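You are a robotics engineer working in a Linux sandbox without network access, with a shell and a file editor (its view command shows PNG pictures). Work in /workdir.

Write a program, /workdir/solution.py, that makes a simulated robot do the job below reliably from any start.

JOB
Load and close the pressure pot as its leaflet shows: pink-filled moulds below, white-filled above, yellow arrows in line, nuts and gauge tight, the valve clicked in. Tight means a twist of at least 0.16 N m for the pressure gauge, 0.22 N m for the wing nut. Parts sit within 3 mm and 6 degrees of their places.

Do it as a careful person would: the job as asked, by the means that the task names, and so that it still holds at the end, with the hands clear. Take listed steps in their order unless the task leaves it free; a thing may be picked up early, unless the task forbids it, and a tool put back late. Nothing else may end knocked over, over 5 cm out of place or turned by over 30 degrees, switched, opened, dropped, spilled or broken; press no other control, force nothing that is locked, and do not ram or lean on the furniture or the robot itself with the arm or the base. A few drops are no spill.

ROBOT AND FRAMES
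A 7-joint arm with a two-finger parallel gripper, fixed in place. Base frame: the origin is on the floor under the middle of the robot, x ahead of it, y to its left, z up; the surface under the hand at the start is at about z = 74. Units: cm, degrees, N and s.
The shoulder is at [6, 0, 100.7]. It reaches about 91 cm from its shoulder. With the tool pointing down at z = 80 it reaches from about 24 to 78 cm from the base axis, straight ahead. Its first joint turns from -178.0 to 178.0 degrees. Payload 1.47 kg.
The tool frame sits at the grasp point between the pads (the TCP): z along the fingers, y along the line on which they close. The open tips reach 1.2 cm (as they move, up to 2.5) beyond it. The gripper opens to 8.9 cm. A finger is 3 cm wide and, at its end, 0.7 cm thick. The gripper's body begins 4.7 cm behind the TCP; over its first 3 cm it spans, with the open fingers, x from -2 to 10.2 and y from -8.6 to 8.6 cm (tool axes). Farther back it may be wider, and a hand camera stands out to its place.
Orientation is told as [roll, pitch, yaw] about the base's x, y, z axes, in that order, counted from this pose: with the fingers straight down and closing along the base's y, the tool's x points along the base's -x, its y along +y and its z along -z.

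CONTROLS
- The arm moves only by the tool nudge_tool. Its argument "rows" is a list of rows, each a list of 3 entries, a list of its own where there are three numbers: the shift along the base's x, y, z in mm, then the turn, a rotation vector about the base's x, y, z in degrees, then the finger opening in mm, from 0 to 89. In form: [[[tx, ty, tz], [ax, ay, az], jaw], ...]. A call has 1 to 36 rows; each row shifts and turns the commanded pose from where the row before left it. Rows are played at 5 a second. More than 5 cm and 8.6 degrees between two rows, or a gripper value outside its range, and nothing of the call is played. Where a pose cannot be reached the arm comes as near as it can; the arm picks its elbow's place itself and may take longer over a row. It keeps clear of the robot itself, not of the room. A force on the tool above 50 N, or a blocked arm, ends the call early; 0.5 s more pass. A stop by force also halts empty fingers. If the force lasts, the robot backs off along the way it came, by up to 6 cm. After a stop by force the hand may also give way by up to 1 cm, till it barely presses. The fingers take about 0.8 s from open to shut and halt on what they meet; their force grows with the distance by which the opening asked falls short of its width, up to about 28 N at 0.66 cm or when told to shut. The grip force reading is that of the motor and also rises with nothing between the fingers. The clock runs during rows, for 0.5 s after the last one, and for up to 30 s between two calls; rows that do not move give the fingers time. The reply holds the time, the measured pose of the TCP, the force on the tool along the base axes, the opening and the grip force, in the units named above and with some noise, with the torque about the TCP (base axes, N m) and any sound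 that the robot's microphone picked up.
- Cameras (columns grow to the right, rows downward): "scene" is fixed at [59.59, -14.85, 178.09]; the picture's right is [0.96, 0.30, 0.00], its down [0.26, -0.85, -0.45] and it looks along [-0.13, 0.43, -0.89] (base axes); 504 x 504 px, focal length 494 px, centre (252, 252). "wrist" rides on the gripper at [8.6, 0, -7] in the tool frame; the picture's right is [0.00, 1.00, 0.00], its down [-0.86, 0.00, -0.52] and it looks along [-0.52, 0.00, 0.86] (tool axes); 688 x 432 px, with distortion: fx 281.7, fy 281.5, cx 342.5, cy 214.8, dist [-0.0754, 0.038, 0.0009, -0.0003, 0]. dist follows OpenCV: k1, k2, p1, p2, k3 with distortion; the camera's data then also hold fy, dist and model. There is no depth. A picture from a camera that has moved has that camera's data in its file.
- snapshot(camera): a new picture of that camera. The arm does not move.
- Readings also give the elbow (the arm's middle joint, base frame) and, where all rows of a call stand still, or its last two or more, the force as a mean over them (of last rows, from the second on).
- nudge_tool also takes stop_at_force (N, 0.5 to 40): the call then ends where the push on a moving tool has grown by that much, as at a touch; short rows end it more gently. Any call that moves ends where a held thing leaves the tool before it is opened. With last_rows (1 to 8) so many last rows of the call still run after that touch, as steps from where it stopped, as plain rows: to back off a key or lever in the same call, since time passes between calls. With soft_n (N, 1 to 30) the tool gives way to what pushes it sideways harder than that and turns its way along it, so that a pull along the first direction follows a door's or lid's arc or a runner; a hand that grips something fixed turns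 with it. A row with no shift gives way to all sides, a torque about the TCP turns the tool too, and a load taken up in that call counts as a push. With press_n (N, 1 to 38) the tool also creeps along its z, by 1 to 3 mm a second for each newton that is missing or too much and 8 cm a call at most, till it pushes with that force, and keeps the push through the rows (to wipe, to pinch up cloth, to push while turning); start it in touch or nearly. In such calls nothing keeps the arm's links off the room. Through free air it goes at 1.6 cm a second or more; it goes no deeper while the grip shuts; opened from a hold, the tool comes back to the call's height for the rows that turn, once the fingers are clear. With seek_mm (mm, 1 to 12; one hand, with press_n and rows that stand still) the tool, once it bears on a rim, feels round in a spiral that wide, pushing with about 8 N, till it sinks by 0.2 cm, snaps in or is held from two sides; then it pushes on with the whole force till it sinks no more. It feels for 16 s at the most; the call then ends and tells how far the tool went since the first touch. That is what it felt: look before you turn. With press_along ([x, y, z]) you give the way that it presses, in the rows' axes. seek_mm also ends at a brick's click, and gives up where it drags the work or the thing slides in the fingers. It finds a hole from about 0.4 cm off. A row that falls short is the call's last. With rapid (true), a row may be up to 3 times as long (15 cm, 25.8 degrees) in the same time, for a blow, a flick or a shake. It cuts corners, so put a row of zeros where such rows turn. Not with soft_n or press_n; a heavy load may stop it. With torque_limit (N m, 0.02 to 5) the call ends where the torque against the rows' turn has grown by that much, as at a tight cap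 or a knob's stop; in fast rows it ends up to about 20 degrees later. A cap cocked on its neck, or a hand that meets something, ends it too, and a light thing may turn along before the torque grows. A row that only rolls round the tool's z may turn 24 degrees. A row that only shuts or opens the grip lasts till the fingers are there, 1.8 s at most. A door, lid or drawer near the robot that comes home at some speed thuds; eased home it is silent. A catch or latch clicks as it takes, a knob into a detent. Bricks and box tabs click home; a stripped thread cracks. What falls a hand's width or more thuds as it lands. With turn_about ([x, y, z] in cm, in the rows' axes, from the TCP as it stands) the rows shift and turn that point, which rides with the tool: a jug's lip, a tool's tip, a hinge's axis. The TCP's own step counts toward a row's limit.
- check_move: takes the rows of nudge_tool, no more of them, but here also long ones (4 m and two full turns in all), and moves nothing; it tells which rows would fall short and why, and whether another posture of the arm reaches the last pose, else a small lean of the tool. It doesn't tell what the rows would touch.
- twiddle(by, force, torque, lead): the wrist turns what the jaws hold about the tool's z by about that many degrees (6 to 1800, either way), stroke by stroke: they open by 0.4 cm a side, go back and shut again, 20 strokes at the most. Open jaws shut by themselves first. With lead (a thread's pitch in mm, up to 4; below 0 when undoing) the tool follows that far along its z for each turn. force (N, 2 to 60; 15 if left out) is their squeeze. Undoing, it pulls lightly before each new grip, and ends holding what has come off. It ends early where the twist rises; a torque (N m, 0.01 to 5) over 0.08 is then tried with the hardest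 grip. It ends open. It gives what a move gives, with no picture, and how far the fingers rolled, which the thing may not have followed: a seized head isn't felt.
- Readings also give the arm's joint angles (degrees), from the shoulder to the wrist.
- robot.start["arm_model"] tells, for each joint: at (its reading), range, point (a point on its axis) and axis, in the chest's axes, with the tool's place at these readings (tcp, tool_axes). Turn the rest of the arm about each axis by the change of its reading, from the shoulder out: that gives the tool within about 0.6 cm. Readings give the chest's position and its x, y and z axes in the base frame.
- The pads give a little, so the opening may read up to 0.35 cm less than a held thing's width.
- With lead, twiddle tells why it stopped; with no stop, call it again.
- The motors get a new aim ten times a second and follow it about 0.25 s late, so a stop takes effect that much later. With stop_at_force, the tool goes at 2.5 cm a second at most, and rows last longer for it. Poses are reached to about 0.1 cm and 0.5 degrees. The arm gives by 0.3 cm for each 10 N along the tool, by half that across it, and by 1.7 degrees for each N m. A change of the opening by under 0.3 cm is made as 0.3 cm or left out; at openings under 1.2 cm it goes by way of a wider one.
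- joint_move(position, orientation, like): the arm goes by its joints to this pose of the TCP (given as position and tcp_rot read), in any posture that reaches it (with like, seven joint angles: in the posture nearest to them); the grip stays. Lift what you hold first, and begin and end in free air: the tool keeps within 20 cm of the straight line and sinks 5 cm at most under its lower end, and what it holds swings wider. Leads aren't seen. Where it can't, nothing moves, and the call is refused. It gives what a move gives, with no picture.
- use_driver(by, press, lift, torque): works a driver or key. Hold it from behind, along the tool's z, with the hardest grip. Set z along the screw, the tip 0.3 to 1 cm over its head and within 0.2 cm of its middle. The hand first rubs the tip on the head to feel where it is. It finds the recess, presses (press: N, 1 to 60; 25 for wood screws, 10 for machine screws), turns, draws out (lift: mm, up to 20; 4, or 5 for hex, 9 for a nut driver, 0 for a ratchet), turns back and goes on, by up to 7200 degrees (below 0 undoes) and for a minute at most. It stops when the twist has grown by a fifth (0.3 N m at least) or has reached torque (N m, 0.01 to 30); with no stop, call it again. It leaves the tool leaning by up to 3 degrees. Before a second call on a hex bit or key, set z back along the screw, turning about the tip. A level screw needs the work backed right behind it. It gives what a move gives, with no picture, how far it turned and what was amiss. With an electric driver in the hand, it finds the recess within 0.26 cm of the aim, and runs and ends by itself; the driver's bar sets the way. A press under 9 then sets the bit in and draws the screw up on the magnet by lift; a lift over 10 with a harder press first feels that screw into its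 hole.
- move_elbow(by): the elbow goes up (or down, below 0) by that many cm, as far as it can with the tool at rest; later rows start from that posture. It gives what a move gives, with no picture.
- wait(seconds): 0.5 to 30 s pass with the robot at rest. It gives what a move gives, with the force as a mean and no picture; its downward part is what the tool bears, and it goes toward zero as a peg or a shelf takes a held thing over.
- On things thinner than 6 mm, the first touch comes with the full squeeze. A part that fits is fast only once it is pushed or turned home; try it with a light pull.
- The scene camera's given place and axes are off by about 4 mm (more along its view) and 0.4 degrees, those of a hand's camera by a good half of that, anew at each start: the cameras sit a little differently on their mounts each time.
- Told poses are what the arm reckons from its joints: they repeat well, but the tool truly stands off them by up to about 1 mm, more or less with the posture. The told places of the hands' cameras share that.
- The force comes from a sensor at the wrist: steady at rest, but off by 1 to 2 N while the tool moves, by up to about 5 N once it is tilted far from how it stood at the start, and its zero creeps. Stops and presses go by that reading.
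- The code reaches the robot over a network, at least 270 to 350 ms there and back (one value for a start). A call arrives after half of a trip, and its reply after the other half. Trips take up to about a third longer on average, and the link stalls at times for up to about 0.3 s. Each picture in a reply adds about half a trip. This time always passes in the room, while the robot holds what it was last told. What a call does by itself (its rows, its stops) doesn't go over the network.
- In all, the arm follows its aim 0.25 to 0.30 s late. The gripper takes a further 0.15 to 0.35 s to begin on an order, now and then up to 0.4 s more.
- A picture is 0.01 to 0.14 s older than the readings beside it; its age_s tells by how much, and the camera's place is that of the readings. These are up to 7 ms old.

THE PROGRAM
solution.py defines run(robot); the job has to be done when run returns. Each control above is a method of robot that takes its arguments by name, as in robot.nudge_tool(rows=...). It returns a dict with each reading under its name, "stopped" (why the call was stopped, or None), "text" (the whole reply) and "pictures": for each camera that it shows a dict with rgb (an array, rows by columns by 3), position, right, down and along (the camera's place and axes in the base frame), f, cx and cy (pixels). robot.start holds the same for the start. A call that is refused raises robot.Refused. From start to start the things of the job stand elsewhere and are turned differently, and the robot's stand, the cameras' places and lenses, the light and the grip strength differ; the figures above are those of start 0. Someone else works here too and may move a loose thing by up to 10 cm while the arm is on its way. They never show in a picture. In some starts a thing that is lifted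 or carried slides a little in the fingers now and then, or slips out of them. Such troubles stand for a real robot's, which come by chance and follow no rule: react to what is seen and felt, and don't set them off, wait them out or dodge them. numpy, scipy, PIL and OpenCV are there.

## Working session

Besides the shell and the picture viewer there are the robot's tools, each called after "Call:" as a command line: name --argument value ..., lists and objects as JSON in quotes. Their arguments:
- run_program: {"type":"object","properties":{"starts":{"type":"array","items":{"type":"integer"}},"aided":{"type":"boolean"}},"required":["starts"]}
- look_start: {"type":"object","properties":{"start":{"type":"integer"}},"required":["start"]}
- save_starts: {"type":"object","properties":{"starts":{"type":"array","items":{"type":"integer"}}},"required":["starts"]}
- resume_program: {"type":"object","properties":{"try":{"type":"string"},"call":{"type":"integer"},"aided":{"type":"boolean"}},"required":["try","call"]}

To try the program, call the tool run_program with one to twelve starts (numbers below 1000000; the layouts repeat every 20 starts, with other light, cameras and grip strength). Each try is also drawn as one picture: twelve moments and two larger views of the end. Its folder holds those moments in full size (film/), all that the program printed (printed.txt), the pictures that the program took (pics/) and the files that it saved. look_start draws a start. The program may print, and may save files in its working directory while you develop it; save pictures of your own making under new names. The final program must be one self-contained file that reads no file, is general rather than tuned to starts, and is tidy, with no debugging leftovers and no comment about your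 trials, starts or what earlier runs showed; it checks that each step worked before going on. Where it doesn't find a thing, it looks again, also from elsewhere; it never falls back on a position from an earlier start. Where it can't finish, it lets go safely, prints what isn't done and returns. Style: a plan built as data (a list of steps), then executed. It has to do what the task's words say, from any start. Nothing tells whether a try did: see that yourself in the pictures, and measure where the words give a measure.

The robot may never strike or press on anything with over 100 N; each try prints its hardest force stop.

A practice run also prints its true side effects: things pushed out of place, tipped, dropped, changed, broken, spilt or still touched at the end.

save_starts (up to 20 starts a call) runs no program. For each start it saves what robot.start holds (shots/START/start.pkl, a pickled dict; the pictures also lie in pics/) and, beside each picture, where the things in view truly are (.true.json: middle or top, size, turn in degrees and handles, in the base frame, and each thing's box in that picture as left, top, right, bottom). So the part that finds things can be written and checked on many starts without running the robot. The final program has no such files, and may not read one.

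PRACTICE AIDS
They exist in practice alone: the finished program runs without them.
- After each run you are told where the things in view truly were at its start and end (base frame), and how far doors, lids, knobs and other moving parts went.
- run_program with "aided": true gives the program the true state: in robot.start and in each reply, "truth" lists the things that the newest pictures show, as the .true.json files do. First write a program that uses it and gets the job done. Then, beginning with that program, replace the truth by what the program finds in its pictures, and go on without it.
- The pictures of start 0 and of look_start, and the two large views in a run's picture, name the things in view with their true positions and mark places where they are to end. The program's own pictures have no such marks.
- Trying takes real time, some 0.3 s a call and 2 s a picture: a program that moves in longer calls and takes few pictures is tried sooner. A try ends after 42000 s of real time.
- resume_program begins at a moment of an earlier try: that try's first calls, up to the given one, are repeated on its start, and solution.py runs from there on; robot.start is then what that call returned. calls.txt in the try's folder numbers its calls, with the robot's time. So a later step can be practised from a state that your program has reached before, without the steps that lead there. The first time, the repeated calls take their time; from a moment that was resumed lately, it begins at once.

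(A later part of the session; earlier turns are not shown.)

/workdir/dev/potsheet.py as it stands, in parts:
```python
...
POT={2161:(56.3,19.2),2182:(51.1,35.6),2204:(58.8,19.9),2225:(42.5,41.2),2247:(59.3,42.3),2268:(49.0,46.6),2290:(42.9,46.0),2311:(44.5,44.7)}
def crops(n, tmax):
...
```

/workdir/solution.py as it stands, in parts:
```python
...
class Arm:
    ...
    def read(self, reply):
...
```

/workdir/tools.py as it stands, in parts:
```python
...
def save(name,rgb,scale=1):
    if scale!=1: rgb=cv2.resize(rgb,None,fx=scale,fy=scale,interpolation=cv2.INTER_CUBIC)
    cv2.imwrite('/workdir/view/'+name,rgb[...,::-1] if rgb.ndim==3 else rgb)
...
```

View /workdir/view/potsheet043.png

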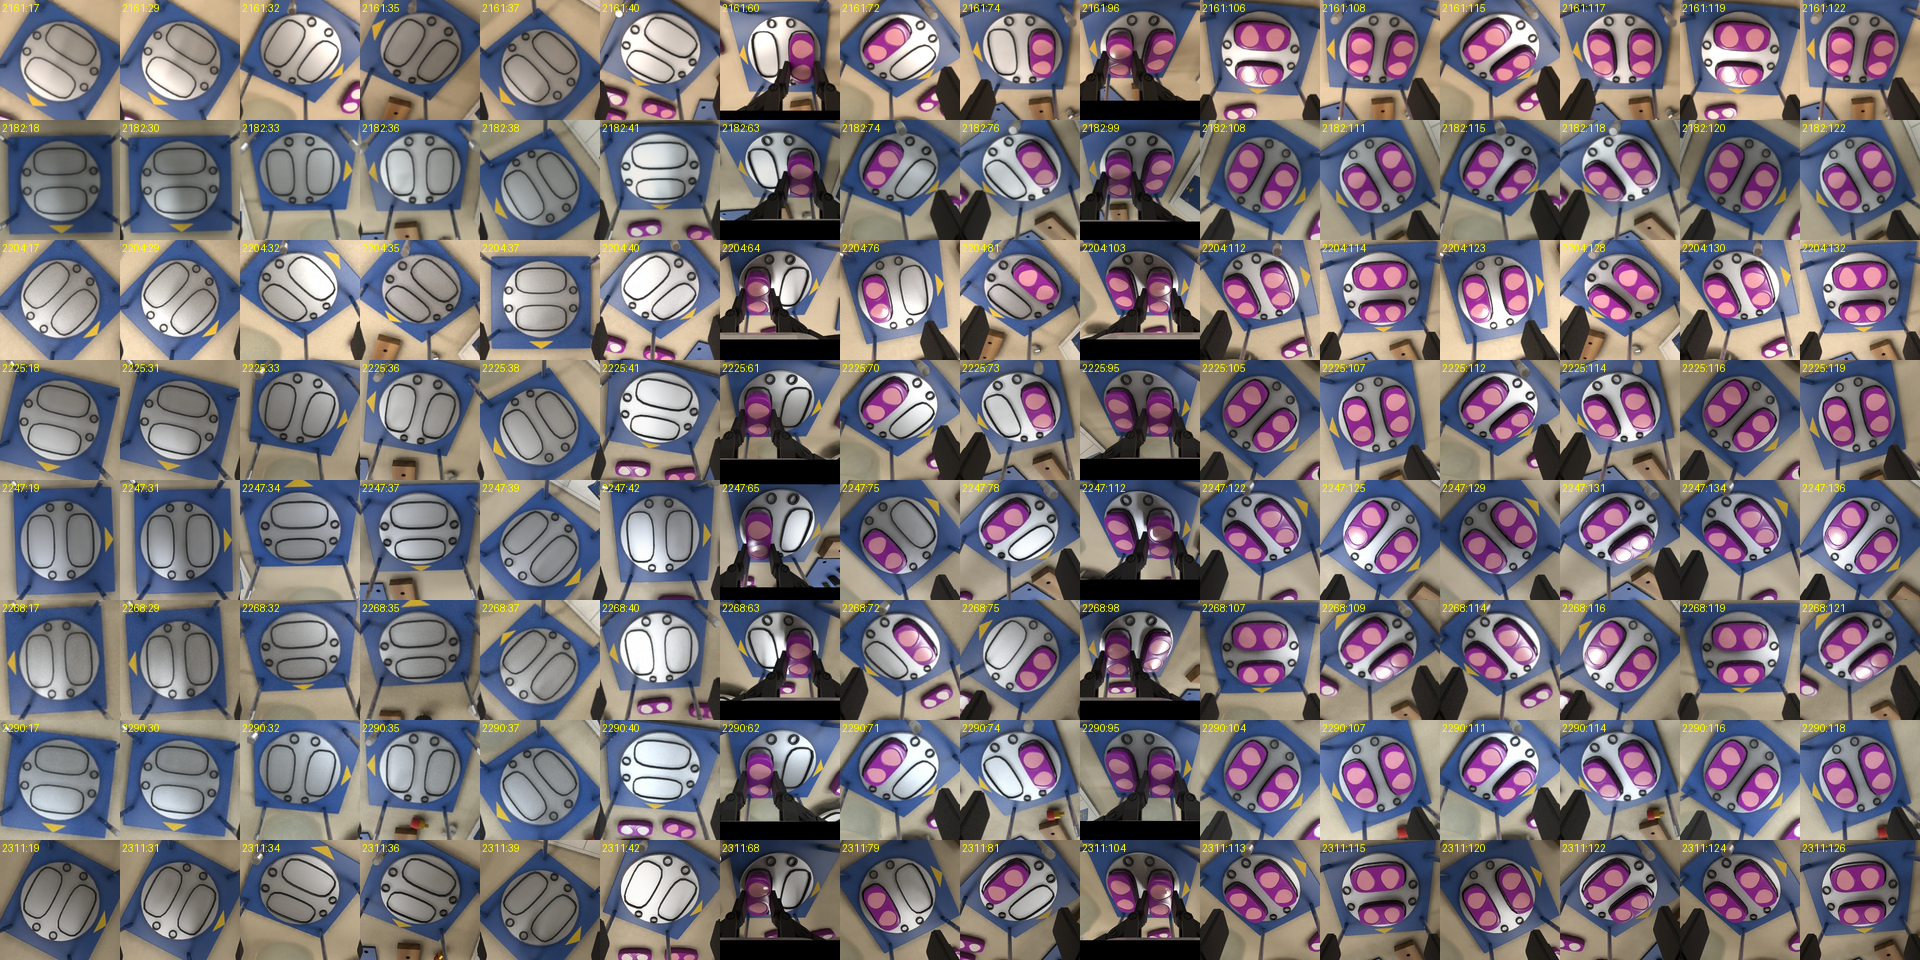

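```bash
cd /workdir && python3 - <<'EOF'
import sys; sys.path.insert(0,'dev')
from potsheet import *
S=120; N=16
sheet=Image.new('RGB',(S*N,S*8))
for j,n in enumerate(POT):
    for i,(k,im) in enumerate(crops(n,700)[21:21+N]):
        im=im.resize((S,S),Image.LANCZOS); ImageDraw.Draw(im).text((2,2),f'{n}:{k}',fill=(255,255,0))
        sheet.paste(im,(i*S,j*S))
sheet.save('/workdir/view/potsheet043b.png')
EOF
```

```text
(no output)
```

View /workdir/view/potsheet043b.png

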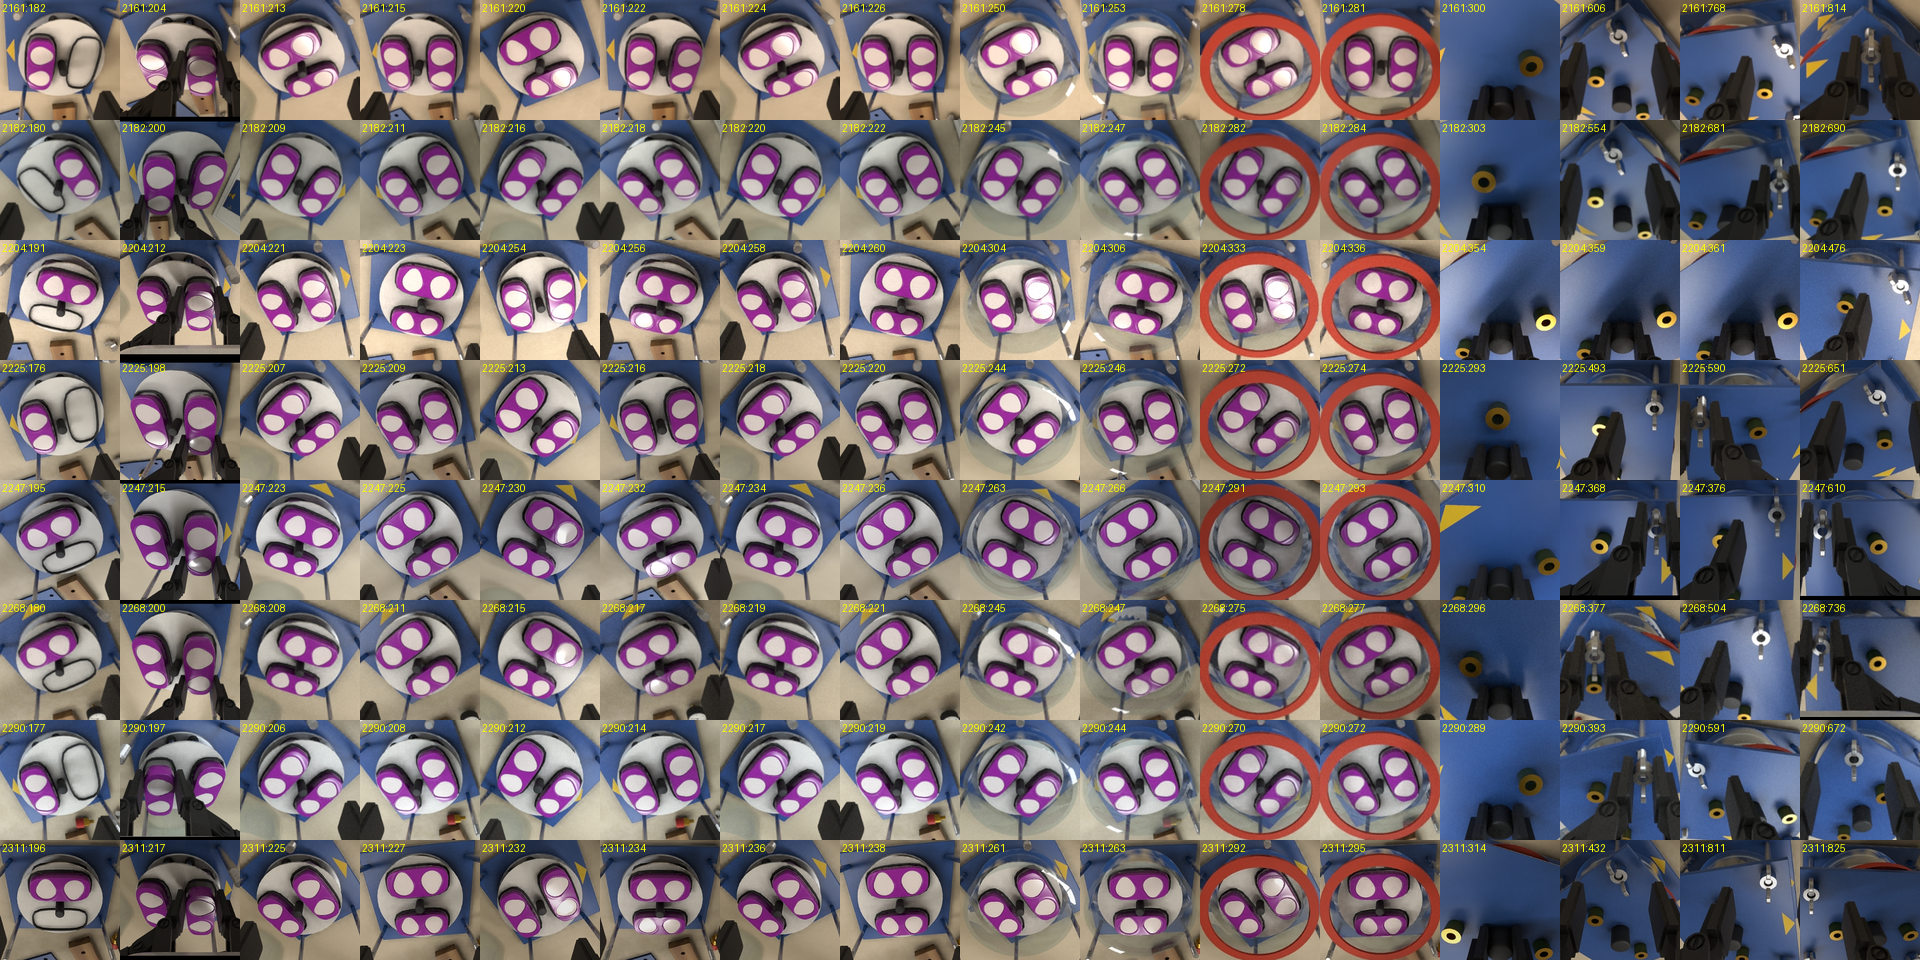

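View /workdir/runs/042_start2126/film.png

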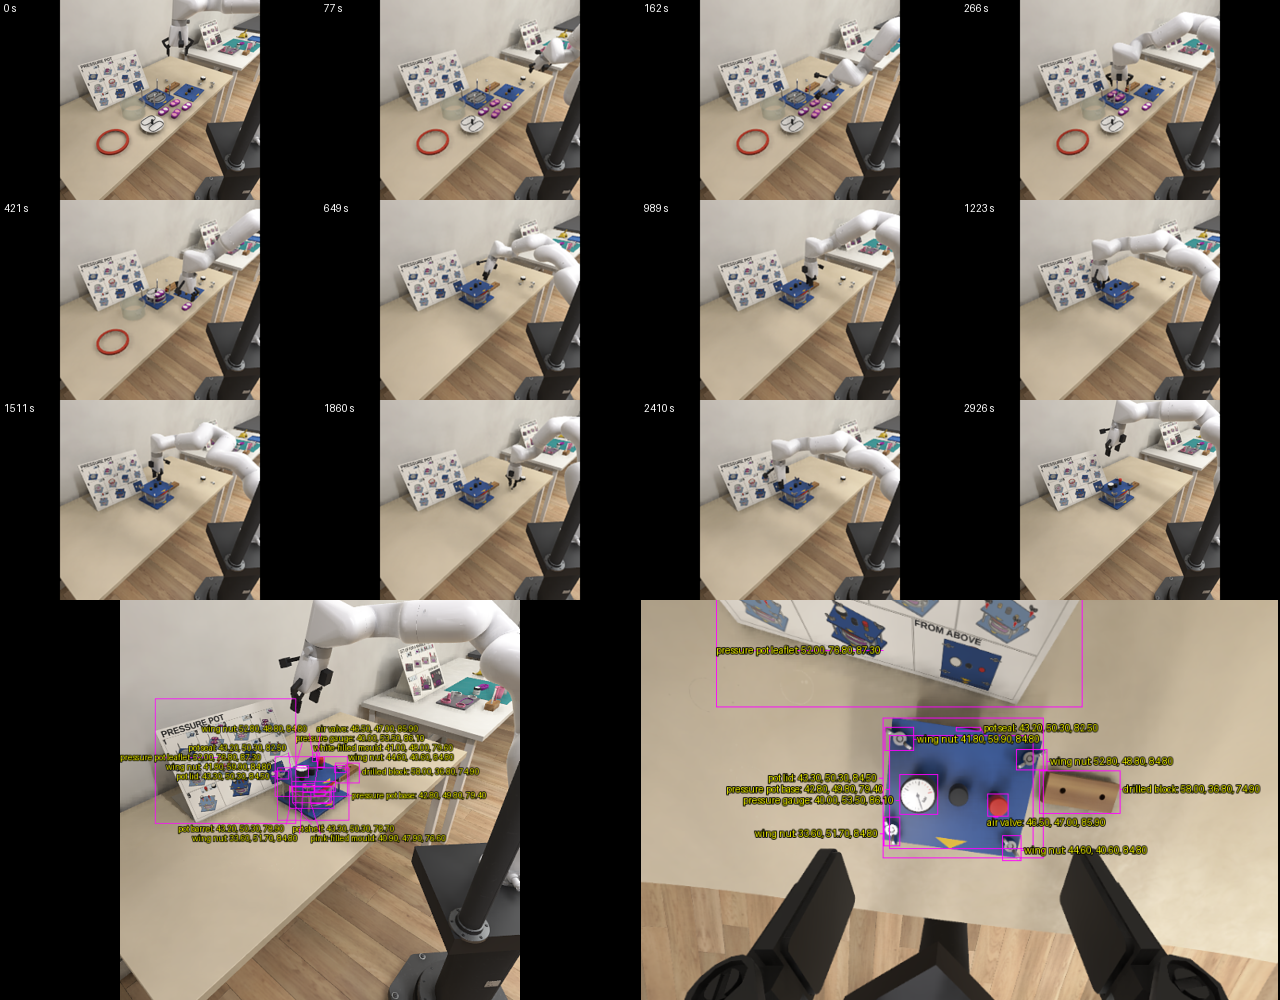

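View /workdir/runs/042_start2149/film.png

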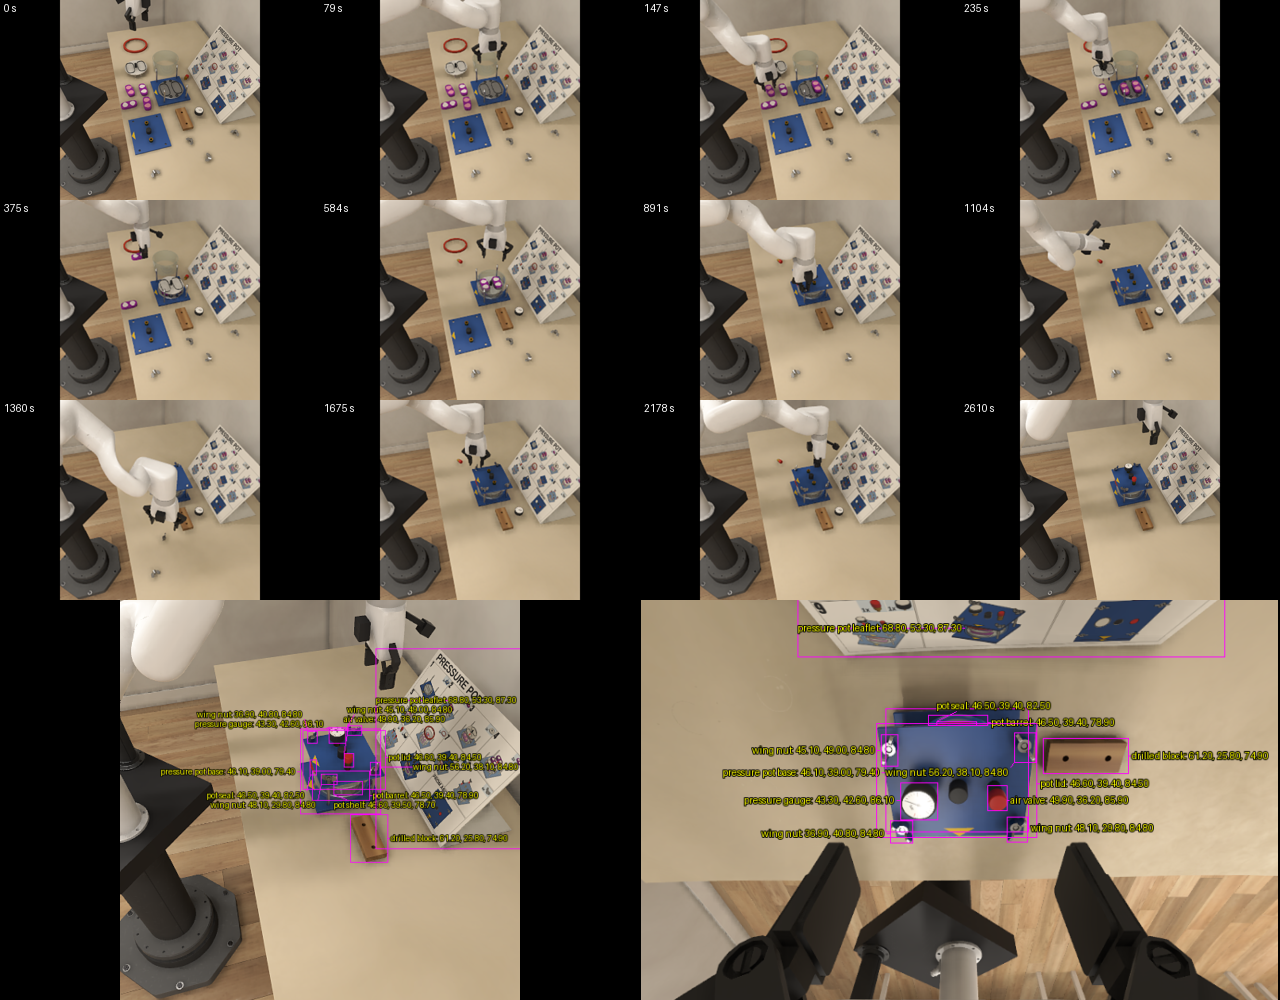

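```bash
cd /workdir && md5sum solution.py runs/04[23]_*/solution.py | awk '{print $1}' | sort | uniq -c && python3 -c "import ast;ast.parse(open('solution.py').read());print('parses')" && grep -nE "open\(|pickle|truth|imwrite|\.save\(|np\.load|json" solution.py; grep -nE "^import|^from" solution.py; grep -n "print(" solution.py; cat runs/04[23]_*/printed.txt | sort | uniq -c; tail -60 solution.py
```

```text
     17 4d41c1f1cfba5f9ae69dccb83e79997f
parses
7:from collections import namedtuple
8:from contextlib import suppress
9:from copy import copy
10:from functools import lru_cache
12:import cv2
13:import numpy as np
14:from scipy.ndimage import binary_fill_holes, distance_transform_edt, map_coordinates
15:from scipy.spatial.transform import Rotation
2149:            print(f'Stopped: {trouble}. Not done:', '; '.join(left.text for left in PLAN[number:]))
2151:    print('The pressure pot is loaded and closed.')
     16 The pressure pot is loaded and closed.
        self.scene.look(place_of(self.scene.base.pose) + 12 * Z, 32, 30)

    def recovery(self):
        """What is done after trouble, before the step is tried anew."""
        return [self.hand.put_back, self.hand.get_clear] + [self.scene.find_pot] * (self.scene.table is not None)


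Step = namedtuple('Step', 'text action arguments', defaults=[()])

PLAN = [
    Step('find the parts', Job.survey),
    Step('measure the base', Job.calibrate),
    *[Step('put a pink-filled mould on the base', Job.install, [seat]) for seat in LOWER_TRAYS],
    Step('stand the shelf over them', Job.install, [SHELF_SEAT]),
    *[Step('put a white-filled mould on the shelf', Job.install, [seat]) for seat in UPPER_TRAYS],
    Step('make room round the pot', Job.make_room, [[BARREL_SEAT, LID_SEAT, *NUT_SEATS]]),
    Step('put the barrel on', Job.install, [BARREL_SEAT]),
    Step('put the seal on the barrel', Job.install, [SEAL_SEAT]),
    Step('put the lid on with the arrows in line', Job.install, [LID_SEAT]),
    *[step for seat in NUT_SEATS for step in (Step('put a wing nut on its stud', Job.install, [seat]),
                                              Step('run the wing nut down', Job.run_down, [seat]))],
    Step('snug the wing nuts up crosswise', Job.tighten, [NUT_SEATS, 0.15]),
    Step('tighten the wing nuts crosswise', Job.tighten, [NUT_SEATS, 0.33]),
    Step('go over the wing nuts once more', Job.tighten, [NUT_SEATS, 0.33]),
    Step('put the valve in its port', Job.install, [VALVE_PORT]),
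    Step('press the valve till it clicks', Job.click_valve),
    Step('put the gauge in its port', Job.install, [GAUGE_PORT]),
    Step('screw the gauge tight', Job.tighten_gauge, [0.25]),
    Step('take the hand away', Job.withdraw),
]
ATTEMPTS = 8


def attempt(robot, action, *arguments):
    """Runs an action. Gives what went wrong, if anything did; a reckoning that has no answer counts too."""
    try:
        action(*arguments)
    except (Trouble, robot.Refused, ValueError) as trouble:
        return str(trouble)


def perform(robot, job, step):
    """Does one step, anew after trouble. Gives the last trouble if it could not be done."""
    for _ in range(ATTEMPTS):
        trouble = attempt(robot, step.action, job, *step.arguments)
        if trouble is None:
            return None
        for action in job.recovery():
            attempt(robot, action)
    return trouble


def run(robot):
    job = Job(robot)
    for number, step in enumerate(PLAN):
        trouble = perform(robot, job, step)
        if trouble:
            print(f'Stopped: {trouble}. Not done:', '; '.join(left.text for left in PLAN[number:]))
            return
    print('The pressure pot is loaded and closed.')
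```

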